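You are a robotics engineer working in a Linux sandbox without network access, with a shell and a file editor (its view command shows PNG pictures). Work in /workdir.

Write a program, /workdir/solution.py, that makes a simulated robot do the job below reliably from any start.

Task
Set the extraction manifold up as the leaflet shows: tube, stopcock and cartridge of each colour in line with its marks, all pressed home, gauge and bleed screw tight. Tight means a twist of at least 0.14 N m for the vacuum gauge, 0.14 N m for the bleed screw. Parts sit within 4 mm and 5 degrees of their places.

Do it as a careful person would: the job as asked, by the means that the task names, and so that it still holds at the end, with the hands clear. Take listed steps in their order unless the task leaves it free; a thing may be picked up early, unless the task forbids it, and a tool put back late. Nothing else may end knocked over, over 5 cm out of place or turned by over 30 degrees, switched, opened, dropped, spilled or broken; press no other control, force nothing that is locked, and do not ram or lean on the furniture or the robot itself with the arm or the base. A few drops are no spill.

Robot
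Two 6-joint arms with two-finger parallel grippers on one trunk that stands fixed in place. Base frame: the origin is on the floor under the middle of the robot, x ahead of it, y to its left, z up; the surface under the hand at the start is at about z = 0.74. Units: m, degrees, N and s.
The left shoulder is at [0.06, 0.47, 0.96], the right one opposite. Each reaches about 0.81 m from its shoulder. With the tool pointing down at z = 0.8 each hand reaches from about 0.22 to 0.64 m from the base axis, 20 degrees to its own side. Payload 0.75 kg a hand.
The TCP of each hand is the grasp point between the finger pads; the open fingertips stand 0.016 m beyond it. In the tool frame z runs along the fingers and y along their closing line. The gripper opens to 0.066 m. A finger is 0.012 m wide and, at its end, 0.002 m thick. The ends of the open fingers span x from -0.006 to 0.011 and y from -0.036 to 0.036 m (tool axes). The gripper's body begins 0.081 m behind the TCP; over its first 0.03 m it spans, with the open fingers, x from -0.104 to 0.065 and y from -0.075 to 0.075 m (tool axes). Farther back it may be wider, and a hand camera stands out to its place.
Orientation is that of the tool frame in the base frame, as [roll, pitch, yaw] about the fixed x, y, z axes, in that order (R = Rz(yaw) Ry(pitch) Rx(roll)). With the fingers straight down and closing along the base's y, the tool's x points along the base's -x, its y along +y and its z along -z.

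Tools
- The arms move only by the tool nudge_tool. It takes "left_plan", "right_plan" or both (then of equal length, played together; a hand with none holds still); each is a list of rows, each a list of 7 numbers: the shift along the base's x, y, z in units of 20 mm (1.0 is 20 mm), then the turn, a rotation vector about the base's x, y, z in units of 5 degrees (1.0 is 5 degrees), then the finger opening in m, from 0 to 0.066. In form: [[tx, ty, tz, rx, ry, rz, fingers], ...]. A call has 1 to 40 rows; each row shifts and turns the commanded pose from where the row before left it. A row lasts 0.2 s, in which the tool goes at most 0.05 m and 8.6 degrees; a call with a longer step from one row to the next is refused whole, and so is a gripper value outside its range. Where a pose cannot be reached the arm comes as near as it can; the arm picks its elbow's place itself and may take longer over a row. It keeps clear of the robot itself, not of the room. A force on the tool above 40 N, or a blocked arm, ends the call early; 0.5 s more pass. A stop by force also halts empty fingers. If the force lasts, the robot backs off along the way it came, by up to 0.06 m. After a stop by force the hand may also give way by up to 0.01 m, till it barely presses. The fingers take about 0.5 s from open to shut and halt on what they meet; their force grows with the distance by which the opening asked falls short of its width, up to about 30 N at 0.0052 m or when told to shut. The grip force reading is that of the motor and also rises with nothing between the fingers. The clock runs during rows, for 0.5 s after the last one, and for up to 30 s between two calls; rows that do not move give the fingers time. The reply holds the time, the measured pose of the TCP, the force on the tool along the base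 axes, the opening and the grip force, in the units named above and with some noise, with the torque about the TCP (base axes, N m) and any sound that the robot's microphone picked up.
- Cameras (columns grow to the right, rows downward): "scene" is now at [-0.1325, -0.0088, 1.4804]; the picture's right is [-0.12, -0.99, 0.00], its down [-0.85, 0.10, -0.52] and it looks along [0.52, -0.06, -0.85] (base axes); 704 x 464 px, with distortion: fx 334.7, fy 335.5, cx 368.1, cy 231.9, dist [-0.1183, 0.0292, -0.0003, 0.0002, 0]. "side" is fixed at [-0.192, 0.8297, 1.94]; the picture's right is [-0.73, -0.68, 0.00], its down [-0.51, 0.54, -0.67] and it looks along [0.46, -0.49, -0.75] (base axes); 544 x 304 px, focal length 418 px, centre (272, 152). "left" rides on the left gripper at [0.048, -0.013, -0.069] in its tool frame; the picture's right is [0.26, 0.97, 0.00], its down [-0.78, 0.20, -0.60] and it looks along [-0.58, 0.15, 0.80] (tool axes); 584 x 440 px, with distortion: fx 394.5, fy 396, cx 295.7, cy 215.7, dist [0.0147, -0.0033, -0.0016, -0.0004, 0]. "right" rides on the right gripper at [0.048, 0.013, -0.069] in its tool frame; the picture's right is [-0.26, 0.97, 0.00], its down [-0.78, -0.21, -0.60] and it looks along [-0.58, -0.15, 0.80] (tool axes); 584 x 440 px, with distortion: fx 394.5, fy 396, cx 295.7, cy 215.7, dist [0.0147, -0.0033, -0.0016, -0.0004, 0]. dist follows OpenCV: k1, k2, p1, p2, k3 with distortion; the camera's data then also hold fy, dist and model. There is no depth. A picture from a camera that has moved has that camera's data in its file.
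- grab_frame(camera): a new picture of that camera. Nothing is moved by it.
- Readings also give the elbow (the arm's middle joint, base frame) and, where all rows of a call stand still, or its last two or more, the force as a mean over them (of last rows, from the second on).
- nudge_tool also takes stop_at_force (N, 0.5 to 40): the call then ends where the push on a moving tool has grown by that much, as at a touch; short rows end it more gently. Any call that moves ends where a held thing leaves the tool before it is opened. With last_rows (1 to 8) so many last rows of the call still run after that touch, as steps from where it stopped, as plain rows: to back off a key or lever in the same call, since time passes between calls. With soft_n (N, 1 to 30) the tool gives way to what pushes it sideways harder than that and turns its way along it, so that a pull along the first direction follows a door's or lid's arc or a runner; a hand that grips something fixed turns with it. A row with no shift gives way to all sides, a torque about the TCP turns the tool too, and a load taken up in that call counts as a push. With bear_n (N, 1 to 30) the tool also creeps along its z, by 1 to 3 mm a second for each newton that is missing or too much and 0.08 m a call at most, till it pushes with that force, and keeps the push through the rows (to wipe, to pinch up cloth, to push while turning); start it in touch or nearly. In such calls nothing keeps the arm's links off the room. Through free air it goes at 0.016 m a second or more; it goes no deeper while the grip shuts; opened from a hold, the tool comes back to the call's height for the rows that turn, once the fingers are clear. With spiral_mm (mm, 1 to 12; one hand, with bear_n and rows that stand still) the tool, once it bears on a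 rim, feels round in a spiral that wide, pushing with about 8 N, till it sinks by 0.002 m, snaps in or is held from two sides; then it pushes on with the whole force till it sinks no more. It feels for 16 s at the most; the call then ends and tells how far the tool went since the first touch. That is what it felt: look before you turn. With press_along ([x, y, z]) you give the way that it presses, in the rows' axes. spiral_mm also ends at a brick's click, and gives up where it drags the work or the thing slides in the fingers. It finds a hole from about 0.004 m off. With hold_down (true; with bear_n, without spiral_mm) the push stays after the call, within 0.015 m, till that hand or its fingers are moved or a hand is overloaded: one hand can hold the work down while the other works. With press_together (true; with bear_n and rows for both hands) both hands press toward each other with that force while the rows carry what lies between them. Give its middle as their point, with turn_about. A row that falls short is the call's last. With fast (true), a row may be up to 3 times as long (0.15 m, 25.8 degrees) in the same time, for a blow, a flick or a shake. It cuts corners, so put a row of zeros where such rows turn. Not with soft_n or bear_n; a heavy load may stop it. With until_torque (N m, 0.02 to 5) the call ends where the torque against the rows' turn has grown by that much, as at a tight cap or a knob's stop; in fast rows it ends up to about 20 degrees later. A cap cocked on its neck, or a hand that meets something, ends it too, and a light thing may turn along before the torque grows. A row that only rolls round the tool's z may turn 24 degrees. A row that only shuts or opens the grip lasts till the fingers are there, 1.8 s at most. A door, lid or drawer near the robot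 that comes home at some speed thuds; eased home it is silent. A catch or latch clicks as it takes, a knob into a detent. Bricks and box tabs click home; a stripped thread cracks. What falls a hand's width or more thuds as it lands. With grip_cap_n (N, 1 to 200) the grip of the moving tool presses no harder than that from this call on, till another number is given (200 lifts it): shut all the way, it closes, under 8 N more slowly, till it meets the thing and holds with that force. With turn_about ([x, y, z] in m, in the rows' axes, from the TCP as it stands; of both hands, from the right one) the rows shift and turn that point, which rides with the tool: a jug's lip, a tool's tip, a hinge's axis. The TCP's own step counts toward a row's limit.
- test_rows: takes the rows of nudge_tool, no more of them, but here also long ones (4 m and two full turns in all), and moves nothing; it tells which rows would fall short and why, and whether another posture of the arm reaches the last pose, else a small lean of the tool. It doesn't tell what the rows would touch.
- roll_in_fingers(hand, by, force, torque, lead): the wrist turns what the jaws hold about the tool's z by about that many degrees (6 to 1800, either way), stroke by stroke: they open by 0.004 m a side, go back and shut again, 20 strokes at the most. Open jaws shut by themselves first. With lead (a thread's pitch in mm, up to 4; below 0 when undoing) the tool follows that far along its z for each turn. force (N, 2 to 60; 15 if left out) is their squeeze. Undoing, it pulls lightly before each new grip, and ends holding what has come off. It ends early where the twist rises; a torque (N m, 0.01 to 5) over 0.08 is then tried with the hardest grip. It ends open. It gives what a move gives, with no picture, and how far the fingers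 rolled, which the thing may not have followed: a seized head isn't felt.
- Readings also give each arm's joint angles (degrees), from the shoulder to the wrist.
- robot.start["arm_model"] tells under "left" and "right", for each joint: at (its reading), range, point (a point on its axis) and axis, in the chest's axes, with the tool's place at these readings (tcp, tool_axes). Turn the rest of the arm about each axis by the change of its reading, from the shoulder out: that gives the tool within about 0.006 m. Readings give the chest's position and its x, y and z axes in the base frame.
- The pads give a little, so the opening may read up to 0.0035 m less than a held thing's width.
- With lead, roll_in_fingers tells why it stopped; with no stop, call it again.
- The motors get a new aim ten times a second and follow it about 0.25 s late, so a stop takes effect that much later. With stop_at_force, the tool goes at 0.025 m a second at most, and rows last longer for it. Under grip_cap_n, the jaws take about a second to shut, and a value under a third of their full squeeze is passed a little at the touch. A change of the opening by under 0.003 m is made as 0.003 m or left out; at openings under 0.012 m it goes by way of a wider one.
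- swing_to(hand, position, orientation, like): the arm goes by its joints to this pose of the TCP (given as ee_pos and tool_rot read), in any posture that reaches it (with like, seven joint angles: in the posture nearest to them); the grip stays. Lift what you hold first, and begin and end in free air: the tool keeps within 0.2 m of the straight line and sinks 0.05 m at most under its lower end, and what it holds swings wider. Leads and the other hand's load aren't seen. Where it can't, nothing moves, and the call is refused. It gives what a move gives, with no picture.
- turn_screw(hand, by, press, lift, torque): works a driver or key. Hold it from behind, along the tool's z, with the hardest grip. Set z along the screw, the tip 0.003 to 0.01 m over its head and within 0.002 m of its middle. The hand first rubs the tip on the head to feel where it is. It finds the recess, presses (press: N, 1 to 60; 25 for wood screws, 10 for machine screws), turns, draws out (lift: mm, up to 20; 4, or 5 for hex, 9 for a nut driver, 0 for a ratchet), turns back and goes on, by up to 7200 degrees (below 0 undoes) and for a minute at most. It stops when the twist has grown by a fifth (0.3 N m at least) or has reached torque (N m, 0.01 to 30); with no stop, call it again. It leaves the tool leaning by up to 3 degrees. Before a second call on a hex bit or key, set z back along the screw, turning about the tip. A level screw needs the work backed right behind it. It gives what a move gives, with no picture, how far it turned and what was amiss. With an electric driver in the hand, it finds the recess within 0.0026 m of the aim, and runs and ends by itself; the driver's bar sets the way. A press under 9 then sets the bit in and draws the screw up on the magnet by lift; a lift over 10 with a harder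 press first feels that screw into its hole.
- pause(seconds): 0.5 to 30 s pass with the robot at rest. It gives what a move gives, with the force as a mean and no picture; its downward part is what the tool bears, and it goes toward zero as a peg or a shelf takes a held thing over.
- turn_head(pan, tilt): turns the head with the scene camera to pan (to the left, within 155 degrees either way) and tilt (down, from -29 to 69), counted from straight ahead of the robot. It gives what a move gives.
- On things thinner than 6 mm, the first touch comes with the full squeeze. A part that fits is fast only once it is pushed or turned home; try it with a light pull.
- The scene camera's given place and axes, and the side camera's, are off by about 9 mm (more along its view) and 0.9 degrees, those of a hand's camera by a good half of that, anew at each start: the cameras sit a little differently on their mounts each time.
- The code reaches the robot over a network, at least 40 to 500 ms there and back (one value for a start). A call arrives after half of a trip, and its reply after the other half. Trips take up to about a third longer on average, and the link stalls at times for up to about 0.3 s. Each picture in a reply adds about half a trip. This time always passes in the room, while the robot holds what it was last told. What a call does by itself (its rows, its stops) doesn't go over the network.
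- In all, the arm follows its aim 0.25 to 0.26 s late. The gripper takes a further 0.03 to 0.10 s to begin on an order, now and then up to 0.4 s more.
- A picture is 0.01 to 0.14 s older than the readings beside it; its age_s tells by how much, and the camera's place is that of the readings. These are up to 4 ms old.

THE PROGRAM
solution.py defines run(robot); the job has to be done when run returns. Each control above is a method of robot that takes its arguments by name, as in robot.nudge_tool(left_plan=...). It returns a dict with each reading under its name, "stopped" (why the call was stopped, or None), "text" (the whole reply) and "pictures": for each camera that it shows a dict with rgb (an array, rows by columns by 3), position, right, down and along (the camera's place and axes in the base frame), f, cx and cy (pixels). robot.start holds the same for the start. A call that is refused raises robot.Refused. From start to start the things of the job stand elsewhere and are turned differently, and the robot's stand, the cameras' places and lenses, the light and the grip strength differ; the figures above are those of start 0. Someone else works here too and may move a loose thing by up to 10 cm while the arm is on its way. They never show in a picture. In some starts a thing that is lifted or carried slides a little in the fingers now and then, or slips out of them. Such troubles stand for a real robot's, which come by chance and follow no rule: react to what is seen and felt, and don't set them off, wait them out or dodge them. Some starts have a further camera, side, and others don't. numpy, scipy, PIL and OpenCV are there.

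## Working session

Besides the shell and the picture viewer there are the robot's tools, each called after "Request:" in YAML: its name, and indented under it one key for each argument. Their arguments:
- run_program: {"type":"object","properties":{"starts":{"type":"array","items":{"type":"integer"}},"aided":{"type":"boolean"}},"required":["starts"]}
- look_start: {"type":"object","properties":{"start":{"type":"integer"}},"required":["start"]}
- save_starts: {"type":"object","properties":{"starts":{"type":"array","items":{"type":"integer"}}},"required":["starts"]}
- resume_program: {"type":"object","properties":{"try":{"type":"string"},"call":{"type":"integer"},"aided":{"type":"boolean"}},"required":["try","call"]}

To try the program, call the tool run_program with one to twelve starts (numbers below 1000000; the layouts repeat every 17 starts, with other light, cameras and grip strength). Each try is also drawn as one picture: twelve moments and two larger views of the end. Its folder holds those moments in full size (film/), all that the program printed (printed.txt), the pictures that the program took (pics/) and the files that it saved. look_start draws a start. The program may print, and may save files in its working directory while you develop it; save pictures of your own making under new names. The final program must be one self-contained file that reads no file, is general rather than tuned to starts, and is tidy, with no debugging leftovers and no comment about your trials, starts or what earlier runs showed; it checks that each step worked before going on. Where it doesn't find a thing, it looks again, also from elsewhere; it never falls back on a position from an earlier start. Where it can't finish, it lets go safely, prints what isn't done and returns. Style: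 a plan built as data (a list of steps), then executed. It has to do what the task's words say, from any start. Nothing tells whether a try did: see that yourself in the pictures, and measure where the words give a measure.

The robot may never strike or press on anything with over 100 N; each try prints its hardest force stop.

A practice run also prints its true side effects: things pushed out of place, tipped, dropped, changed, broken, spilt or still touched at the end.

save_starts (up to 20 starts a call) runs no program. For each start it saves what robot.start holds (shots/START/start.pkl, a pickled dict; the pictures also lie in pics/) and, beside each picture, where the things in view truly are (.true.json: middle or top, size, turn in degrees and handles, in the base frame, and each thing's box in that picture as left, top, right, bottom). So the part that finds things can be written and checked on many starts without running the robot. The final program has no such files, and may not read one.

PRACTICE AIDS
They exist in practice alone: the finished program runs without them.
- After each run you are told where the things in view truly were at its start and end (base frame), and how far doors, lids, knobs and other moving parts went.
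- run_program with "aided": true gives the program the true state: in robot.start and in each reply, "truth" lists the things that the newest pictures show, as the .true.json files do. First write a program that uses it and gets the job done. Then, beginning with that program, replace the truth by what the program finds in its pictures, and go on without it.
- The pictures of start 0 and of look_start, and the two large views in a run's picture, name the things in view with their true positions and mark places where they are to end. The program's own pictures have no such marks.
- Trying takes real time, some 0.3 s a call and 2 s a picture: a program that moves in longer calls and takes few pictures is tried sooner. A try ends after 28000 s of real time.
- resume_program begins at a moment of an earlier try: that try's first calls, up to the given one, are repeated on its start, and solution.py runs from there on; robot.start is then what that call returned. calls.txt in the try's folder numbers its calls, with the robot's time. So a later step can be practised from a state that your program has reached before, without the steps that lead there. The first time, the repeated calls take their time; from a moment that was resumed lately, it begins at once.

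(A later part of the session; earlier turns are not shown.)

Request:
run_program:
  starts: [123,124,125,126,127,128,129,130,131,132,133,134]
  aided: false

```text
start 123: the program ran to its end; ended at 1375 s after 686 calls; force stops 0; side effects: none; picture: runs/060_start123/film.png
truly, at the start (base frame, m): manifold tank middle [0.464, -0.133, 0.787], turned -93.0 degrees; tube carrier middle [0.326, 0.245, 0.782], turned -97.0 degrees; manifold lid middle [0.302, -0.445, 0.765], turned -96.0 degrees; red collection tube middle [0.435, 0.142, 0.781], turned -85.0 degrees; yellow collection tube middle [0.424, 0.253, 0.781], turned -85.0 degrees; green collection tube middle [0.438, 0.105, 0.781], turned -85.0 degrees; blue collection tube middle [0.428, 0.216, 0.781], turned -85.0 degrees; purple collection tube middle [0.431, 0.179, 0.781], turned -85.0 degrees; red stopcock middle [0.434, -0.413, 0.766], turned -95.0 degrees; red cartridge middle [0.532, 0.189, 0.781], turned -105.0 degrees; yellow stopcock middle [0.431, -0.45, 0.766], turned -95.0 degrees; yellow cartridge middle [0.503, 0.082, 0.781], turned -105.0 degrees; green stopcock middle [0.44, -0.339, 0.766], turned -95.0 degrees; green cartridge middle [0.523, 0.154, 0.781], turned -105.0 degrees; blue stopcock middle [0.428, -0.487, 0.766], turned -95.0 degrees; blue cartridge middle [0.542, 0.225, 0.781], turned -105.0 degrees
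truly, at the end (base frame, m): manifold tank middle [0.286, -0.06, 0.787], turned -94.0 degrees; tube carrier middle [0.286, -0.061, 0.788], turned -94.0 degrees; manifold lid middle [0.284, -0.066, 0.832], turned -94.0 degrees; red collection tube middle [0.291, 0.006, 0.787], turned -140.0 degrees; yellow collection tube middle [0.289, -0.027, 0.787], turned -160.0 degrees; green collection tube middle [0.286, -0.061, 0.787], turned -122.0 degrees; blue collection tube middle [0.284, -0.095, 0.787], turned -123.0 degrees; purple collection tube middle [0.281, -0.129, 0.787], turned -123.0 degrees; red stopcock middle [0.285, 0.008, 0.867], turned -93.0 degrees; red cartridge middle [0.289, 0.007, 0.914], turned -138.0 degrees; yellow stopcock middle [0.283, -0.026, 0.867], turned -93.0 degrees; yellow cartridge middle [0.287, -0.026, 0.914], turned -124.0 degrees; green stopcock middle [0.28, -0.06, 0.867], turned -94.0 degrees; green cartridge middle [0.285, -0.06, 0.914], turned -78.0 degrees; blue stopcock middle [0.278, -0.094, 0.867], turned -94.0 degrees; blue cartridge middle [0.283, -0.094, 0.914], turned -123.0 degrees
Done: find the things
Done: bring the tank within reach for the carrier
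Done: set the carrier into the tank
Done: bring the tank within reach for the tubes
Done: put the tubes into the carrier
Done: bring the tank within reach for the lid and its parts
Done: put the lid on
Done: screw the gauge in
Done: screw the bleed screw in
Done: press the stopcocks home
Done: press the cartridges home
Done: take the hands away

start 124: the program ran to its end; ended at 1583 s after 739 calls; force stops 1, the hardest at 40 N; side effects: none; picture: runs/060_start124/film.png
truly, at the start (base frame, m): manifold tank middle [0.524, -0.037, 0.787], turned 7.0 degrees; tube carrier middle [0.383, 0.399, 0.782], turned 87.0 degrees; manifold lid middle [0.374, -0.279, 0.765], turned -89.0 degrees; red collection tube middle [0.486, 0.253, 0.781], turned -82.0 degrees; yellow collection tube middle [0.47, 0.363, 0.781], turned -82.0 degrees; green collection tube middle [0.491, 0.216, 0.781], turned -82.0 degrees; blue collection tube middle [0.475, 0.326, 0.781], turned -82.0 degrees; purple collection tube middle [0.48, 0.289, 0.781], turned -82.0 degrees; red stopcock middle [0.516, -0.275, 0.766], turned -96.0 degrees; red cartridge middle [0.658, 0.359, 0.781], turned -89.0 degrees; yellow stopcock middle [0.512, -0.312, 0.766], turned -96.0 degrees; yellow cartridge middle [0.66, 0.248, 0.781], turned -89.0 degrees; green stopcock middle [0.524, -0.201, 0.766], turned -96.0 degrees; green cartridge middle [0.659, 0.322, 0.781], turned -89.0 degrees; blue stopcock middle [0.508, -0.348, 0.766], turned -96.0 degrees; blue cartridge middle [0.658, 0.396, 0.781], turned -89.0 degrees
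truly, at the end (base frame, m): manifold tank middle [0.393, 0.016, 0.787], turned 113.0 degrees; tube carrier middle [0.393, 0.016, 0.788], turned -67.0 degrees; manifold lid middle [0.395, 0.009, 0.832], turned -67.0 degrees; red collection tube middle [0.366, 0.079, 0.787], turned -53.0 degrees; yellow collection tube middle [0.379, 0.047, 0.787], turned -53.0 degrees; blue collection tube middle [0.407, -0.016, 0.787], turned -81.0 degrees; purple collection tube middle [0.42, -0.047, 0.787], turned -20.0 degrees; red stopcock middle [0.362, 0.075, 0.867], turned -66.0 degrees; red cartridge middle [0.367, 0.076, 0.914], turned -126.0 degrees; yellow stopcock middle [0.375, 0.044, 0.867], turned -67.0 degrees; yellow cartridge middle [0.38, 0.045, 0.914], turned -127.0 degrees; green stopcock middle [0.389, 0.012, 0.867], turned -67.0 degrees; green cartridge middle [0.393, 0.014, 0.914], turned -171.0 degrees; blue stopcock middle [0.402, -0.019, 0.867], turned -66.0 degrees; blue cartridge middle [0.406, -0.017, 0.914], turned -113.0 degrees; purple stopcock middle [0.416, -0.05, 0.867], turned -67.0 degrees
Done: find the things
Done: bring the tank within reach for the carrier
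Done: set the carrier into the tank
Done: bring the tank within reach for the tubes
Done: put the tubes into the carrier
Done: bring the tank within reach for the lid and its parts
Done: put the lid on
Done: screw the gauge in
Done: screw the bleed screw in
Done: press the stopcocks home
Done: press the cartridges home
Done: take the hands away

start 125: the program ran to its end; ended at 1402 s after 691 calls; force stops 0; side effects: none; picture: runs/060_start125/film.png
truly, at the start (base frame, m): manifold tank middle [0.491, -0.054, 0.787], turned -105.0 degrees; tube carrier middle [0.298, 0.302, 0.782], turned -95.0 degrees; manifold lid middle [0.283, -0.06, 0.765], turned 95.0 degrees; red collection tube middle [0.399, 0.226, 0.781], turned -101.0 degrees; yellow collection tube middle [0.419, 0.335, 0.781], turned -101.0 degrees; green collection tube middle [0.392, 0.189, 0.781], turned -101.0 degrees; blue collection tube middle [0.412, 0.298, 0.781], turned -101.0 degrees; purple collection tube middle [0.406, 0.262, 0.781], turned -101.0 degrees; red stopcock middle [0.391, -0.343, 0.766], turned -87.0 degrees; red cartridge middle [0.521, 0.257, 0.781], turned -68.0 degrees; yellow stopcock middle [0.393, -0.38, 0.766], turned -87.0 degrees; yellow cartridge middle [0.563, 0.155, 0.781], turned -68.0 degrees; green stopcock middle [0.387, -0.269, 0.766], turned -87.0 degrees; green cartridge middle [0.535, 0.223, 0.781], turned -68.0 degrees; blue stopcock middle [0.395, -0.417, 0.766], turned -87.0 degrees; blue cartridge middle [0.507, 0.292, 0.781], turned -68.0 degrees
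truly, at the end (base frame, m): manifold tank middle [0.377, -0.022, 0.787], turned -86.0 degrees; tube carrier middle [0.377, -0.023, 0.788], turned -86.0 degrees; manifold lid middle [0.376, -0.027, 0.832], turned -86.0 degrees; red collection tube middle [0.373, 0.044, 0.787], turned -149.0 degrees; yellow collection tube middle [0.375, 0.01, 0.787], turned -158.0 degrees; green collection tube middle [0.377, -0.023, 0.787], turned -176.0 degrees; blue collection tube middle [0.38, -0.056, 0.787], turned 169.0 degrees; purple collection tube middle [0.382, -0.092, 0.787], turned 169.0 degrees; red stopcock middle [0.367, 0.046, 0.867], turned -84.0 degrees; red cartridge middle [0.372, 0.046, 0.914], turned -101.0 degrees; yellow stopcock middle [0.369, 0.012, 0.867], turned -87.0 degrees; yellow cartridge middle [0.374, 0.012, 0.914], turned -86.0 degrees; green stopcock middle [0.372, -0.022, 0.867], turned -88.0 degrees; green cartridge middle [0.376, -0.022, 0.914], turned -71.0 degrees; blue stopcock middle [0.374, -0.056, 0.867], turned -86.0 degrees; blue cartridge middle [0.378, -0.055, 0.914], turned -72.0 degrees
Done: find the things
Done: bring the tank within reach for the carrier
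Done: set the carrier into the tank
Done: bring the tank within reach for the tubes
Done: put the tubes into the carrier
Done: bring the tank within reach for the lid and its parts
Done: put the lid on
Done: screw the gauge in
Done: screw the bleed screw in
Done: press the stopcocks home
Done: press the cartridges home
Done: take the hands away

start 126: the program ran to its end; ended at 1363 s after 701 calls; force stops 0; side effects: none; picture: runs/060_start126/film.png
truly, at the start (base frame, m): manifold tank middle [0.515, -0.019, 0.787], turned -50.0 degrees; tube carrier middle [0.38, 0.275, 0.782], turned 88.0 degrees; manifold lid middle [0.403, -0.314, 0.765], turned -91.0 degrees; red collection tube middle [0.505, 0.198, 0.781], turned -88.0 degrees; yellow collection tube middle [0.501, 0.309, 0.781], turned -88.0 degrees; green collection tube middle [0.507, 0.161, 0.781], turned -88.0 degrees; blue collection tube middle [0.502, 0.272, 0.781], turned -88.0 degrees; purple collection tube middle [0.504, 0.235, 0.781], turned -88.0 degrees; red stopcock middle [0.499, -0.349, 0.766], turned -103.0 degrees; red cartridge middle [0.61, 0.294, 0.781], turned -65.0 degrees; yellow stopcock middle [0.491, -0.386, 0.766], turned -103.0 degrees; yellow cartridge middle [0.656, 0.193, 0.781], turned -65.0 degrees; green stopcock middle [0.515, -0.277, 0.766], turned -103.0 degrees; green cartridge middle [0.625, 0.26, 0.781], turned -65.0 degrees; blue stopcock middle [0.483, -0.422, 0.766], turned -103.0 degrees; blue cartridge middle [0.594, 0.328, 0.781], turned -65.0 degrees
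truly, at the end (base frame, m): manifold tank middle [0.418, 0.01, 0.787], turned -79.0 degrees; tube carrier middle [0.419, 0.008, 0.788], turned -79.0 degrees; manifold lid middle [0.419, 0.003, 0.832], turned -80.0 degrees; red collection tube middle [0.407, 0.075, 0.787], turned -144.0 degrees; yellow collection tube middle [0.413, 0.042, 0.787], turned -141.0 degrees; green collection tube middle [0.419, 0.009, 0.787], turned -117.0 degrees; blue collection tube middle [0.426, -0.025, 0.787], turned -169.0 degrees; purple collection tube middle [0.432, -0.058, 0.787], turned -154.0 degrees; red stopcock middle [0.401, 0.075, 0.867], turned -80.0 degrees; red cartridge middle [0.406, 0.076, 0.914], turned -94.0 degrees; yellow stopcock middle [0.407, 0.042, 0.867], turned -80.0 degrees; yellow cartridge middle [0.412, 0.042, 0.914], turned -96.0 degrees; green stopcock middle [0.413, 0.008, 0.867], turned -81.0 degrees; green cartridge middle [0.418, 0.009, 0.915], turned -65.0 degrees; blue stopcock middle [0.42, -0.025, 0.867], turned -80.0 degrees; blue cartridge middle [0.424, -0.025, 0.914], turned -81.0 degrees
Done: find the things
Done: bring the tank within reach for the carrier
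Done: set the carrier into the tank
Done: bring the tank within reach for the tubes
Done: put the tubes into the carrier
Done: bring the tank within reach for the lid and its parts
Done: put the lid on
Done: screw the gauge in
Done: screw the bleed screw in
Done: press the stopcocks home
Done: press the cartridges home
Done: take the hands away

start 127: the program ran to its end; ended at 1478 s after 775 calls; force stops 0; side effects: none; picture: runs/060_start127/film.png
truly, at the start (base frame, m): manifold tank middle [0.579, -0.027, 0.787], turned -70.0 degrees; tube carrier middle [0.392, 0.092, 0.782], turned 76.0 degrees; manifold lid middle [0.398, -0.257, 0.765], turned -93.0 degrees; red collection tube middle [0.533, 0.259, 0.781], turned -79.0 degrees; yellow collection tube middle [0.512, 0.368, 0.781], turned -79.0 degrees; green collection tube middle [0.54, 0.223, 0.781], turned -79.0 degrees; blue collection tube middle [0.519, 0.332, 0.781], turned -79.0 degrees; purple collection tube middle [0.526, 0.295, 0.781], turned -79.0 degrees; red stopcock middle [0.491, -0.336, 0.766], turned -89.0 degrees; red cartridge middle [0.634, 0.292, 0.781], turned -80.0 degrees; yellow stopcock middle [0.491, -0.373, 0.766], turned -89.0 degrees; yellow cartridge middle [0.654, 0.183, 0.781], turned -80.0 degrees; green stopcock middle [0.49, -0.262, 0.766], turned -89.0 degrees; green cartridge middle [0.64, 0.255, 0.781], turned -80.0 degrees; blue stopcock middle [0.492, -0.41, 0.766], turned -89.0 degrees; blue cartridge middle [0.627, 0.328, 0.781], turned -80.0 degrees
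truly, at the end (base frame, m): manifold tank middle [0.367, -0.034, 0.787], turned -91.0 degrees; tube carrier middle [0.368, -0.036, 0.788], turned -91.0 degrees; manifold lid middle [0.367, -0.041, 0.832], turned -91.0 degrees; red collection tube middle [0.369, 0.033, 0.787], turned -80.0 degrees; yellow collection tube middle [0.368, -0.001, 0.787], turned -79.0 degrees; green collection tube middle [0.367, -0.036, 0.787], turned -43.0 degrees; blue collection tube middle [0.367, -0.07, 0.787], turned -112.0 degrees; purple collection tube middle [0.366, -0.104, 0.787], turned -88.0 degrees; red stopcock middle [0.364, 0.033, 0.867], turned -92.0 degrees; red cartridge middle [0.368, 0.033, 0.914], turned -121.0 degrees; yellow stopcock middle [0.363, 0.0, 0.867], turned -93.0 degrees; yellow cartridge middle [0.368, -0.001, 0.914], turned -121.0 degrees; green stopcock middle [0.362, -0.035, 0.867], turned -92.0 degrees; green cartridge middle [0.367, -0.035, 0.914], turned -76.0 degrees; blue stopcock middle [0.362, -0.069, 0.867], turned -91.0 degrees; blue cartridge middle [0.366, -0.069, 0.914], turned -140.0 degrees
Done: find the things
Done: bring the tank within reach for the carrier
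Done: set the carrier into the tank
Done: bring the tank within reach for the tubes
Done: put the tubes into the carrier
Done: bring the tank within reach for the lid and its parts
Done: put the lid on
Done: screw the gauge in
Done: screw the bleed screw in
Done: press the stopcocks home
Done: press the cartridges home
Done: take the hands away

start 128: the program ran to its end; ended at 1481 s after 734 calls; force stops 1, the hardest at 41 N; side effects: none; picture: runs/060_start128/film.png
truly, at the start (base frame, m): manifold tank middle [0.428, -0.029, 0.787], turned -113.0 degrees; tube carrier middle [0.254, 0.256, 0.782], turned -90.0 degrees; manifold lid middle [0.245, -0.306, 0.765], turned -93.0 degrees; red collection tube middle [0.333, 0.25, 0.781], turned -96.0 degrees; yellow collection tube middle [0.345, 0.361, 0.781], turned -96.0 degrees; green collection tube middle [0.329, 0.214, 0.781], turned -96.0 degrees; blue collection tube middle [0.341, 0.324, 0.781], turned -96.0 degrees; purple collection tube middle [0.337, 0.287, 0.781], turned -96.0 degrees; red stopcock middle [0.353, -0.287, 0.766], turned -88.0 degrees; red cartridge middle [0.432, 0.294, 0.781], turned -100.0 degrees; yellow stopcock middle [0.354, -0.324, 0.766], turned -88.0 degrees; yellow cartridge middle [0.413, 0.185, 0.781], turned -100.0 degrees; green stopcock middle [0.35, -0.213, 0.766], turned -88.0 degrees; green cartridge middle [0.425, 0.257, 0.781], turned -100.0 degrees; blue stopcock middle [0.355, -0.361, 0.766], turned -88.0 degrees; blue cartridge middle [0.438, 0.33, 0.781], turned -100.0 degrees
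truly, at the end (base frame, m): manifold tank middle [0.353, -0.016, 0.787], turned -66.0 degrees; tube carrier middle [0.354, -0.018, 0.788], turned -66.0 degrees; manifold lid middle [0.355, -0.023, 0.832], turned -66.0 degrees; red collection tube middle [0.326, 0.044, 0.787], turned -130.0 degrees; yellow collection tube middle [0.34, 0.013, 0.787], turned -139.0 degrees; green collection tube middle [0.354, -0.018, 0.787], turned -111.0 degrees; blue collection tube middle [0.367, -0.049, 0.787], turned -156.0 degrees; purple collection tube middle [0.381, -0.08, 0.787], turned -83.0 degrees; red stopcock middle [0.321, 0.043, 0.867], turned -67.0 degrees; red cartridge middle [0.325, 0.044, 0.914], turned -126.0 degrees; yellow stopcock middle [0.334, 0.011, 0.867], turned -65.0 degrees; yellow cartridge middle [0.339, 0.013, 0.914], turned -112.0 degrees; green stopcock middle [0.348, -0.02, 0.867], turned -66.0 degrees; green cartridge middle [0.353, -0.018, 0.914], turned -97.0 degrees; blue stopcock middle [0.362, -0.051, 0.867], turned -66.0 degrees; blue cartridge middle [0.366, -0.049, 0.914], turned -111.0 degrees
Done: find the things
Done: bring the tank within reach for the carrier
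Done: set the carrier into the tank
Done: bring the tank within reach for the tubes
Done: put the tubes into the carrier
Done: bring the tank within reach for the lid and its parts
Done: put the lid on
Done: screw the gauge in
Done: screw the bleed screw in
Done: press the stopcocks home
Done: press the cartridges home
Done: take the hands away

start 129: the program ran to its end; ended at 396 s after 152 calls; force stops 8, the hardest at 62 N; side effects: none; picture: runs/060_start129/film.png
truly, at the start (base frame, m): manifold tank middle [0.459, -0.129, 0.787], turned 168.0 degrees; tube carrier middle [0.275, 0.111, 0.782], turned 76.0 degrees; manifold lid middle [0.288, -0.394, 0.765], turned -83.0 degrees; red collection tube middle [0.376, 0.154, 0.781], turned -91.0 degrees; yellow collection tube middle [0.378, 0.265, 0.781], turned -91.0 degrees; green collection tube middle [0.376, 0.117, 0.781], turned -91.0 degrees; blue collection tube middle [0.377, 0.228, 0.781], turned -91.0 degrees; purple collection tube middle [0.377, 0.191, 0.781], turned -91.0 degrees; red stopcock middle [0.394, -0.314, 0.766], turned -87.0 degrees; red cartridge middle [0.534, 0.247, 0.781], turned -75.0 degrees; yellow stopcock middle [0.396, -0.351, 0.766], turned -87.0 degrees; yellow cartridge middle [0.563, 0.14, 0.781], turned -75.0 degrees; green stopcock middle [0.39, -0.24, 0.766], turned -87.0 degrees; green cartridge middle [0.544, 0.211, 0.781], turned -75.0 degrees; blue stopcock middle [0.397, -0.388, 0.766], turned -87.0 degrees; blue cartridge middle [0.524, 0.283, 0.781], turned -75.0 degrees
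truly, at the end (base frame, m): manifold tank middle [0.32, -0.055, 0.787], turned -102.0 degrees; tube carrier middle [0.277, 0.113, 0.782], turned 76.0 degrees; manifold lid middle [0.288, -0.394, 0.765], turned -83.0 degrees; red collection tube middle [0.376, 0.154, 0.781], turned -91.0 degrees; yellow collection tube middle [0.378, 0.265, 0.781], turned -91.0 degrees; green collection tube middle [0.376, 0.117, 0.781], turned -91.0 degrees; blue collection tube middle [0.377, 0.228, 0.781], turned -91.0 degrees; purple collection tube middle [0.377, 0.191, 0.781], turned -91.0 degrees; red stopcock middle [0.394, -0.314, 0.766], turned -87.0 degrees; red cartridge middle [0.534, 0.247, 0.781], turned -75.0 degrees; yellow stopcock middle [0.396, -0.351, 0.766], turned -87.0 degrees; yellow cartridge middle [0.563, 0.14, 0.781], turned -75.0 degrees; green stopcock middle [0.39, -0.24, 0.766], turned -87.0 degrees; green cartridge middle [0.544, 0.211, 0.781], turned -75.0 degrees; blue stopcock middle [0.397, -0.388, 0.766], turned -87.0 degrees; blue cartridge middle [0.524, 0.283, 0.781], turned -75.0 degrees
Done: find the things
Done: bring the tank within reach for the carrier
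Trying again: the left arm was stopped: stopped in row 5 (left hand): the force on the tool passed its limit at 40 N (the readings are from after the stop); the commanded pose is now the measured one
Trying again: the left arm was stopped: stopped in row 5 (left hand): the force on the tool passed its limit at 40 N (the readings are from after the stop); the commanded pose is now the measured one
Trying again: the right hand does not get into line with the carrier
Trying again: the left arm was stopped: stopped in row 6 (left hand): the force on the tool passed its limit at 42 N (the readings are from after the stop); the commanded pose is now the measured one
Trying again: the left arm was stopped: stopped in row 6 (left hand): the force on the tool passed its limit at 59 N (the readings are from after the stop); the commanded pose is now the measured one
Trying again: the left arm was stopped: stopped in row 6 (left hand): the force on the tool passed its limit at 44 N (the readings are from after the stop); the commanded pose is now the measured one
Trying again: the left arm was stopped: stopped in row 6 (left hand): the force on the tool passed its limit at 51 N (the readings are from after the stop); the commanded pose is now the measured one
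Trying again: the left hand does not get into line with the carrier
Trying again: the left arm was stopped: stopped in row 5 (left hand): the force on the tool passed its limit at 62 N (the readings are from after the stop); the commanded pose is now the measured one
Trying again: the left hand does not get into line with the carrier
Trying again: the left arm was stopped: stopped in row 6 (left hand): the force on the tool passed its limit at 62 N (the readings are from after the stop); the commanded pose is now the measured one
Trying again: the right hand does not get into line with the carrier
Giving up: the right hand does not get into line with the carrier. Not done: set the carrier into the tank; bring the tank within reach for the tubes; put the tubes into the carrier; bring the tank within reach for the lid and its parts; put the lid on; screw the gauge in; screw the bleed screw in; press the stopcocks home; press the cartridges home

start 130: the program ran to its end; ended at 1480 s after 718 calls; force stops 0; side effects: none; picture: runs/060_start130/film.png
truly, at the start (base frame, m): manifold tank middle [0.39, -0.026, 0.787], turned 5.0 degrees; tube carrier middle [0.44, 0.419, 0.782], turned -149.0 degrees; manifold lid middle [0.283, -0.254, 0.765], turned -95.0 degrees; red collection tube middle [0.302, 0.153, 0.781], turned -105.0 degrees; yellow collection tube middle [0.331, 0.26, 0.781], turned -105.0 degrees; green collection tube middle [0.292, 0.117, 0.781], turned -105.0 degrees; blue collection tube middle [0.321, 0.225, 0.781], turned -105.0 degrees; purple collection tube middle [0.312, 0.189, 0.781], turned -105.0 degrees; red stopcock middle [0.411, -0.302, 0.766], turned -104.0 degrees; red cartridge middle [0.557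, 0.227, 0.781], turned -86.0 degrees; yellow stopcock middle [0.402, -0.337, 0.766], turned -104.0 degrees; yellow cartridge middle [0.564, 0.116, 0.781], turned -86.0 degrees; green stopcock middle [0.429, -0.23, 0.766], turned -104.0 degrees; green cartridge middle [0.56, 0.19, 0.781], turned -86.0 degrees; blue stopcock middle [0.392, -0.373, 0.766], turned -104.0 degrees; blue cartridge middle [0.555, 0.264, 0.781], turned -86.0 degrees
truly, at the end (base frame, m): manifold tank middle [0.349, -0.029, 0.787], turned -46.0 degrees; tube carrier middle [0.349, -0.031, 0.788], turned -46.0 degrees; manifold lid middle [0.353, -0.035, 0.832], turned -46.0 degrees; green collection tube middle [0.348, -0.031, 0.787], turned -151.0 degrees; red stopcock middle [0.299, 0.015, 0.867], turned -47.0 degrees; red cartridge middle [0.303, 0.018, 0.914], turned -121.0 degrees; yellow stopcock middle [0.322, -0.009, 0.867], turned -46.0 degrees; yellow cartridge middle [0.326, -0.007, 0.914], turned -106.0 degrees; green stopcock middle [0.346, -0.034, 0.867], turned -46.0 degrees; green cartridge middle [0.349, -0.031, 0.914], turned -76.0 degrees; blue stopcock middle [0.369, -0.058, 0.867], turned -46.0 degrees; blue cartridge middle [0.373, -0.055, 0.914], turned -106.0 degrees; purple stopcock middle [0.393, -0.083, 0.867], turned -45.0 degrees; purple cartridge middle [0.396, -0.08, 0.914], turned -59.0 degrees; vacuum gauge middle [0.269, 0.053, 0.867], turned -57.0 degrees; bleed screw middle [0.429, -0.114, 0.864], turned -38.0 degrees
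Done: find the things
Done: bring the tank within reach for the carrier
Done: set the carrier into the tank
Done: bring the tank within reach for the tubes
Done: put the tubes into the carrier
Done: bring the tank within reach for the lid and its parts
Done: put the lid on
Done: screw the gauge in
Done: screw the bleed screw in
Done: press the stopcocks home
Done: press the cartridges home
Done: take the hands away

start 131: the program ran to its end; ended at 1588 s after 761 calls; force stops 0; side effects: none; picture: runs/060_start131/film.png
truly, at the start (base frame, m): manifold tank middle [0.507, 0.029, 0.787], turned -110.0 degrees; tube carrier middle [0.332, 0.316, 0.782], turned -90.0 degrees; manifold lid middle [0.328, -0.173, 0.765], turned -104.0 degrees; red collection tube middle [0.456, 0.272, 0.781], turned -90.0 degrees; yellow collection tube middle [0.456, 0.383, 0.781], turned -90.0 degrees; green collection tube middle [0.455, 0.235, 0.781], turned -90.0 degrees; blue collection tube middle [0.456, 0.346, 0.781], turned -90.0 degrees; purple collection tube middle [0.456, 0.309, 0.781], turned -90.0 degrees; red stopcock middle [0.456, -0.232, 0.766], turned -89.0 degrees; red cartridge middle [0.518, 0.33, 0.781], turned -90.0 degrees; yellow stopcock middle [0.457, -0.269, 0.766], turned -89.0 degrees; yellow cartridge middle [0.517, 0.219, 0.781], turned -90.0 degrees; green stopcock middle [0.455, -0.158, 0.766], turned -89.0 degrees; green cartridge middle [0.518, 0.293, 0.781], turned -90.0 degrees; blue stopcock middle [0.458, -0.306, 0.766], turned -89.0 degrees; blue cartridge middle [0.518, 0.367, 0.781], turned -90.0 degrees
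truly, at the end (base frame, m): manifold tank middle [0.308, 0.018, 0.787], turned -90.0 degrees; tube carrier middle [0.309, 0.017, 0.788], turned -90.0 degrees; manifold lid middle [0.308, 0.011, 0.832], turned -90.0 degrees; red collection tube middle [0.309, 0.085, 0.787], turned -153.0 degrees; green collection tube middle [0.308, 0.017, 0.787], turned -135.0 degrees; blue collection tube middle [0.309, -0.017, 0.787], turned 180.0 degrees; purple collection tube middle [0.309, -0.051, 0.787], turned 166.0 degrees; red stopcock middle [0.304, 0.085, 0.867], turned -90.0 degrees; red cartridge middle [0.308, 0.085, 0.914], turned -151.0 degrees; yellow stopcock middle [0.303, 0.051, 0.867], turned -90.0 degrees; yellow cartridge middle [0.308, 0.051, 0.914], turned -135.0 degrees; green stopcock middle [0.303, 0.017, 0.867], turned -90.0 degrees; green cartridge middle [0.308, 0.017, 0.914], turned -105.0 degrees; blue stopcock middle [0.303, -0.016, 0.867], turned -91.0 degrees; blue cartridge middle [0.308, -0.017, 0.914], turned -106.0 degrees; purple stopcock middle [0.303, -0.051, 0.867], turned -90.0 degrees
Done: find the things
Done: bring the tank within reach for the carrier
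Done: set the carrier into the tank
Done: bring the tank within reach for the tubes
Done: put the tubes into the carrier
Done: bring the tank within reach for the lid and its parts
Done: put the lid on
Done: screw the gauge in
Done: screw the bleed screw in
Done: press the stopcocks home
Done: press the cartridges home
Done: take the hands away

start 132: the program ran to its end; ended at 1409 s after 708 calls; force stops 0; side effects: none; picture: runs/060_start132/film.png
truly, at the start (base frame, m): manifold tank middle [0.481, 0.019, 0.787], turned -1.0 degrees; tube carrier middle [0.379, 0.368, 0.782], turned -100.0 degrees; manifold lid middle [0.353, -0.315, 0.765], turned -97.0 degrees; red collection tube middle [0.472, 0.263, 0.781], turned -91.0 degrees; yellow collection tube middle [0.473, 0.374, 0.781], turned -91.0 degrees; green collection tube middle [0.471, 0.226, 0.781], turned -91.0 degrees; blue collection tube middle [0.472, 0.337, 0.781], turned -91.0 degrees; purple collection tube middle [0.472, 0.3, 0.781], turned -91.0 degrees; red stopcock middle [0.445, -0.31, 0.766], turned -90.0 degrees; red cartridge middle [0.564, 0.322, 0.781], turned -89.0 degrees; yellow stopcock middle [0.445, -0.347, 0.766], turned -90.0 degrees; yellow cartridge middle [0.565, 0.211, 0.781], turned -89.0 degrees; green stopcock middle [0.445, -0.236, 0.766], turned -90.0 degrees; green cartridge middle [0.564, 0.285, 0.781], turned -89.0 degrees; blue stopcock middle [0.445, -0.384, 0.766], turned -90.0 degrees; blue cartridge middle [0.563, 0.359, 0.781], turned -89.0 degrees
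truly, at the end (base frame, m): manifold tank middle [0.325, 0.006, 0.787], turned -91.0 degrees; tube carrier middle [0.326, 0.005, 0.788], turned -92.0 degrees; manifold lid middle [0.324, 0.001, 0.832], turned -92.0 degrees; red collection tube middle [0.328, 0.073, 0.787], turned -152.0 degrees; yellow collection tube middle [0.327, 0.039, 0.787], turned -166.0 degrees; blue collection tube middle [0.324, -0.029, 0.787], turned 179.0 degrees; purple collection tube middle [0.323, -0.063, 0.787], turned 179.0 degrees; red stopcock middle [0.321, 0.075, 0.867], turned -91.0 degrees; red cartridge middle [0.326, 0.075, 0.914], turned -152.0 degrees; yellow stopcock middle [0.32, 0.041, 0.867], turned -89.0 degrees; yellow cartridge middle [0.325, 0.041, 0.914], turned -122.0 degrees; green stopcock middle [0.319, 0.007, 0.867], turned -93.0 degrees; green cartridge middle [0.324, 0.007, 0.914], turned -92.0 degrees; blue stopcock middle [0.318, -0.027, 0.867], turned -92.0 degrees; blue cartridge middle [0.323, -0.027, 0.914], turned -107.0 degrees; purple stopcock middle [0.318, -0.061, 0.867], turned -92.0 degrees
Done: find the things
Done: bring the tank within reach for the carrier
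Done: set the carrier into the tank
Done: bring the tank within reach for the tubes
Done: put the tubes into the carrier
Done: bring the tank within reach for the lid and its parts
Done: put the lid on
Done: screw the gauge in
Done: screw the bleed screw in
Done: press the stopcocks home
Done: press the cartridges home
Done: take the hands away

start 133: the program ran to its end; ended at 1559 s after 775 calls; force stops 1, the hardest at 40 N; side effects: none; picture: runs/060_start133/film.png
truly, at the start (base frame, m): manifold tank middle [0.472, -0.05, 0.787], turned -177.0 degrees; tube carrier middle [0.307, 0.176, 0.782], turned -90.0 degrees; manifold lid middle [0.333, -0.305, 0.765], turned 95.0 degrees; red collection tube middle [0.464, 0.209, 0.781], turned -66.0 degrees; yellow collection tube middle [0.418, 0.311, 0.781], turned -66.0 degrees; green collection tube middle [0.479, 0.175, 0.781], turned -66.0 degrees; blue collection tube middle [0.433, 0.277, 0.781], turned -66.0 degrees; purple collection tube middle [0.448, 0.243, 0.781], turned -66.0 degrees; red stopcock middle [0.433, -0.383, 0.766], turned -89.0 degrees; red cartridge middle [0.568, 0.273, 0.781], turned -98.0 degrees; yellow stopcock middle [0.433, -0.42, 0.766], turned -89.0 degrees; yellow cartridge middle [0.552, 0.163, 0.781], turned -98.0 degrees; green stopcock middle [0.431, -0.309, 0.766], turned -89.0 degrees; green cartridge middle [0.562, 0.236, 0.781], turned -98.0 degrees; blue stopcock middle [0.434, -0.457, 0.766], turned -89.0 degrees; blue cartridge middle [0.573, 0.31, 0.781], turned -98.0 degrees
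truly, at the end (base frame, m): manifold tank middle [0.371, -0.044, 0.787], turned -67.0 degrees; tube carrier middle [0.373, -0.045, 0.788], turned -67.0 degrees; manifold lid middle [0.373, -0.051, 0.832], turned -67.0 degrees; red collection tube middle [0.347, 0.018, 0.787], turned -20.0 degrees; yellow collection tube middle [0.36, -0.013, 0.787], turned -38.0 degrees; green collection tube middle [0.373, -0.046, 0.787], turned -22.0 degrees; blue collection tube middle [0.386, -0.077, 0.787], turned -18.0 degrees; purple collection tube middle [0.4, -0.108, 0.787], turned -23.0 degrees; red stopcock middle [0.34, 0.016, 0.867], turned -67.0 degrees; red cartridge middle [0.345, 0.017, 0.914], turned -127.0 degrees; yellow stopcock middle [0.354, -0.016, 0.867], turned -65.0 degrees; yellow cartridge middle [0.358, -0.014, 0.914], turned -112.0 degrees; green stopcock middle [0.367, -0.047, 0.867], turned -67.0 degrees; green cartridge middle [0.371, -0.046, 0.914], turned 173.0 degrees; blue stopcock middle [0.38, -0.078, 0.867], turned -67.0 degrees; blue cartridge middle [0.384, -0.077, 0.914], turned -128.0 degrees
Done: find the things
Done: bring the tank within reach for the carrier
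Done: set the carrier into the tank
Done: bring the tank within reach for the tubes
Done: put the tubes into the carrier
Done: bring the tank within reach for the lid and its parts
Done: put the lid on
Done: screw the gauge in
Done: screw the bleed screw in
Done: press the stopcocks home
Done: press the cartridges home
Done: take the hands away

start 134: the program ran to its end; ended at 1441 s after 709 calls; force stops 0; side effects: none; picture: runs/060_start134/film.png
truly, at the start (base frame, m): manifold tank middle [0.589, -0.06, 0.787], turned 84.0 degrees; tube carrier middle [0.326, 0.31, 0.782], turned -92.0 degrees; manifold lid middle [0.354, -0.283, 0.765], turned -93.0 degrees; red collection tube middle [0.409, 0.193, 0.781], turned -95.0 degrees; yellow collection tube middle [0.42, 0.303, 0.781], turned -95.0 degrees; green collection tube middle [0.406, 0.156, 0.781], turned -95.0 degrees; blue collection tube middle [0.416, 0.266, 0.781], turned -95.0 degrees; purple collection tube middle [0.413, 0.229, 0.781], turned -95.0 degrees; red stopcock middle [0.486, -0.346, 0.766], turned -93.0 degrees; red cartridge middle [0.554, 0.249, 0.781], turned -57.0 degrees; yellow stopcock middle [0.484, -0.383, 0.766], turned -93.0 degrees; yellow cartridge middle [0.614, 0.155, 0.781], turned -57.0 degrees; green stopcock middle [0.49, -0.272, 0.766], turned -93.0 degrees; green cartridge middle [0.574, 0.218, 0.781], turned -57.0 degrees; blue stopcock middle [0.482, -0.42, 0.766], turned -93.0 degrees; blue cartridge middle [0.534, 0.28, 0.781], turned -57.0 degrees
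truly, at the end (base frame, m): manifold tank middle [0.402, -0.011, 0.787], turned 121.0 degrees; tube carrier middle [0.402, -0.012, 0.788], turned -59.0 degrees; manifold lid middle [0.405, -0.017, 0.832], turned -59.0 degrees; red collection tube middle [0.367, 0.045, 0.787], turned -121.0 degrees; yellow collection tube middle [0.384, 0.017, 0.787], turned -130.0 degrees; green collection tube middle [0.403, -0.012, 0.787], turned -87.0 degrees; blue collection tube middle [0.42, -0.042, 0.787], turned -88.0 degrees; purple collection tube middle [0.438, -0.071, 0.787], turned -149.0 degrees; red stopcock middle [0.363, 0.044, 0.867], turned -58.0 degrees; red cartridge middle [0.367, 0.046, 0.914], turned -89.0 degrees; yellow stopcock middle [0.38, 0.015, 0.867], turned -58.0 degrees; yellow cartridge middle [0.385, 0.016, 0.914], turned -90.0 degrees; green stopcock middle [0.398, -0.015, 0.867], turned -60.0 degrees; green cartridge middle [0.402, -0.012, 0.914], turned -73.0 degrees; blue stopcock middle [0.415, -0.044, 0.867], turned -58.0 degrees; blue cartridge middle [0.419, -0.042, 0.914], turned -117.0 degrees
Done: find the things
Done: bring the tank within reach for the carrier
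Done: set the carrier into the tank
Done: bring the tank within reach for the tubes
Done: put the tubes into the carrier
Done: bring the tank within reach for the lid and its parts
Done: put the lid on
Done: screw the gauge in
Done: screw the bleed screw in
Done: press the stopcocks home
Done: press the cartridges home
Done: take the hands away
```

View /workdir/runs/060_start129/film.png

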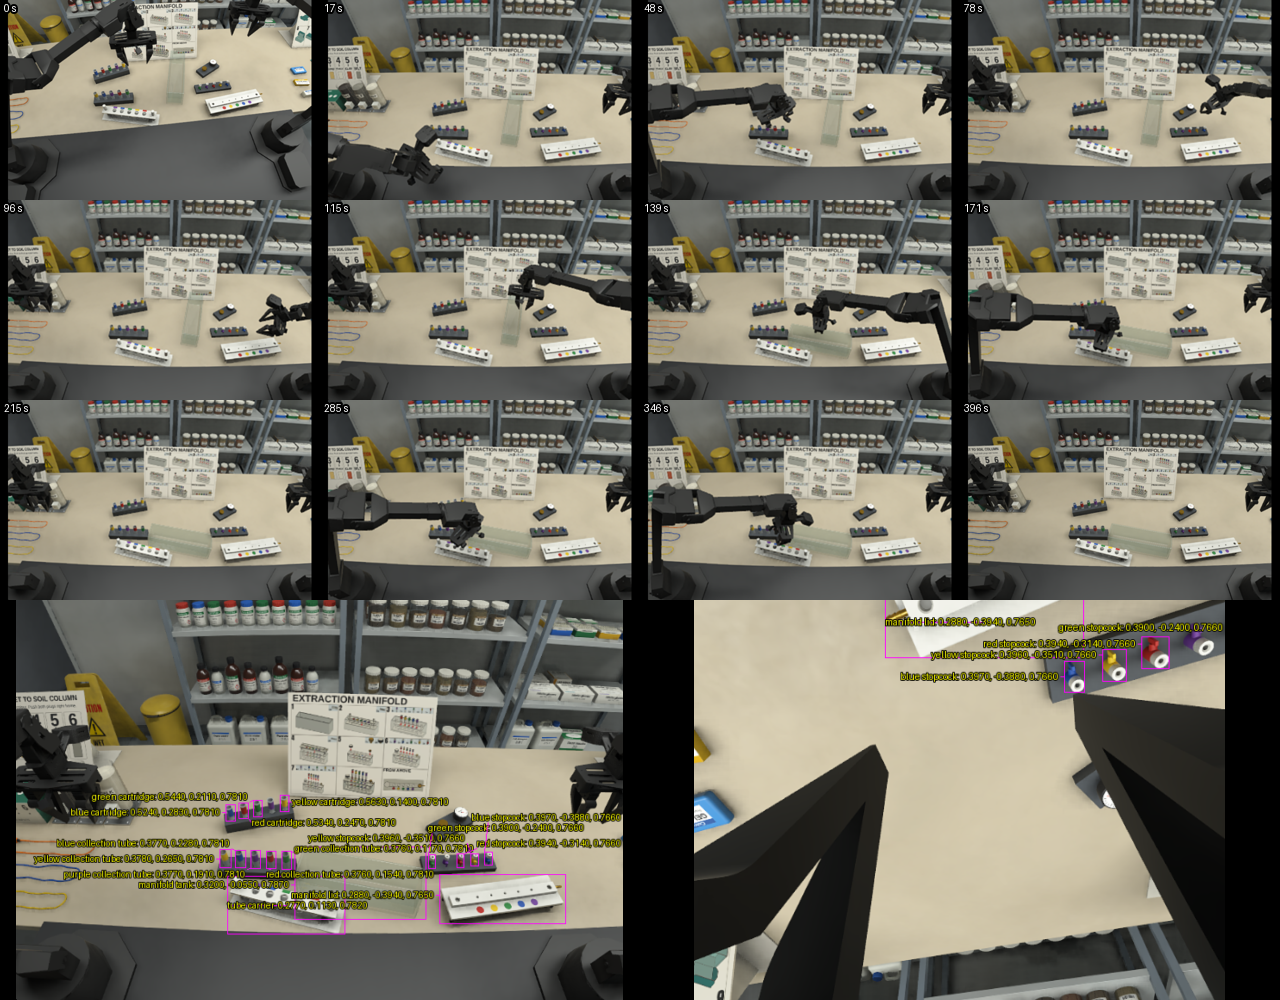

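```bash
cd /workdir/runs/060_start129; ls; ls pics | grep png | tr '\n' ' '; cut -c1-170 calls.txt | sed -n 55,152p
```

```text
calls.txt
film
film.png
pics
printed.txt
solution.py
000_left.png 000_right.png 000_scene.png 000_side.png 005_scene.png 008_left.png 010_left.png 013_left.png 016_left.png 018_left.png 021_left.png 024_left.png 028_right.png 031_right.png 034_right.png 037_right.png 040_right.png 043_right.png 046_right.png 049_right.png 052_right.png 068_right.png 072_left.png 074_left.png 076_left.png 081_left.png 083_left.png 085_left.png 092_right.png 094_right.png 096_right.png 098_right.png 103_left.png 105_left.png 110_left.png 112_left.png 118_left.png 120_left.png 126_left.png 128_left.png 134_left.png 136_left.png 138_left.png 140_left.png 145_left.png 147_left.png 153_left.png 155_left.png 157_left.png 159_left.png 164_left.png 166_left.png 173_right.png 175_right.png 177_right.png 179_right.png 55 166.8 s nudge_tool
56 167.0 s grab_frame
57 169.0 s nudge_tool
58 171.2 s nudge_tool
59 173.2 s nudge_tool
60 173.4 s grab_frame
61 176.1 s nudge_tool
62 176.2 s grab_frame
63 178.3 s nudge_tool
64 178.5 s grab_frame
65 180.6 s nudge_tool
66 182.9 s nudge_tool
67 189.0 s nudge_tool
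68 197.1 s nudge_tool
69 197.3 s grab_frame
70 200.4 s nudge_tool
71 200.6 s grab_frame
72 202.6 s nudge_tool
73 202.8 s grab_frame
74 204.4 s nudge_tool
75 204.6 s grab_frame
76 207.1 s nudge_tool
77 215.0 s nudge_tool
78 222.4 s nudge_tool
79 222.6 s grab_frame
80 225.1 s nudge_tool
81 225.3 s grab_frame
82 227.5 s nudge_tool
83 229.8 s nudge_tool
84 231.5 s nudge_tool
85 231.7 s grab_frame
86 234.6 s nudge_tool
87 234.7 s grab_frame
88 236.7 s nudge_tool
89 238.9 s nudge_tool
90 247.8 s nudge_tool
91 250.1 s nudge_tool
92 250.2 s grab_frame
93 253.5 s nudge_tool
94 253.7 s grab_frame
95 255.9 s nudge_tool
96 258.1 s nudge_tool
97 266.9 s nudge_tool
98 269.4 s nudge_tool
99 269.6 s grab_frame
100 272.1 s nudge_tool
101 272.2 s grab_frame
102 274.2 s nudge_tool
103 276.5 s nudge_tool
104 285.2 s nudge_tool
105 287.3 s nudge_tool
106 287.5 s grab_frame
107 290.4 s nudge_tool
108 290.6 s grab_frame
109 292.7 s nudge_tool
110 292.9 s grab_frame
111 294.6 s nudge_tool
112 294.7 s grab_frame
113 297.2 s nudge_tool
114 306.0 s nudge_tool
115 308.2 s nudge_tool
116 308.4 s grab_frame
117 311.2 s nudge_tool
118 311.3 s grab_frame
119 313.2 s nudge_tool
120 315.5 s nudge_tool
121 324.4 s nudge_tool
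122 326.4 s nudge_tool
123 326.6 s grab_frame
124 330.0 s nudge_tool
125 330.2 s grab_frame
126 332.2 s nudge_tool
127 332.4 s grab_frame
128 334.3 s nudge_tool
129 334.4 s grab_frame
130 336.9 s nudge_tool
131 345.7 s nudge_tool
132 348.2 s nudge_tool
133 348.3 s grab_frame
134 351.1 s nudge_tool
135 351.2 s grab_frame
136 353.1 s nudge_tool
137 355.4 s nudge_tool
138 362.6 s nudge_tool
139 370.6 s nudge_tool
140 371.9 s nudge_tool
141 372.1 s grab_frame
142 375.2 s nudge_tool
143 375.4 s grab_frame
144 377.4 s nudge_tool
145 377.7 s grab_frame
146 379.4 s nudge_tool
147 379.5 s grab_frame
148 382.2 s nudge_tool
149 384.5 s nudge_tool
150 386.8 s nudge_tool
151 389.0 s nudge_tool
152 396.1 s nudge_tool
```

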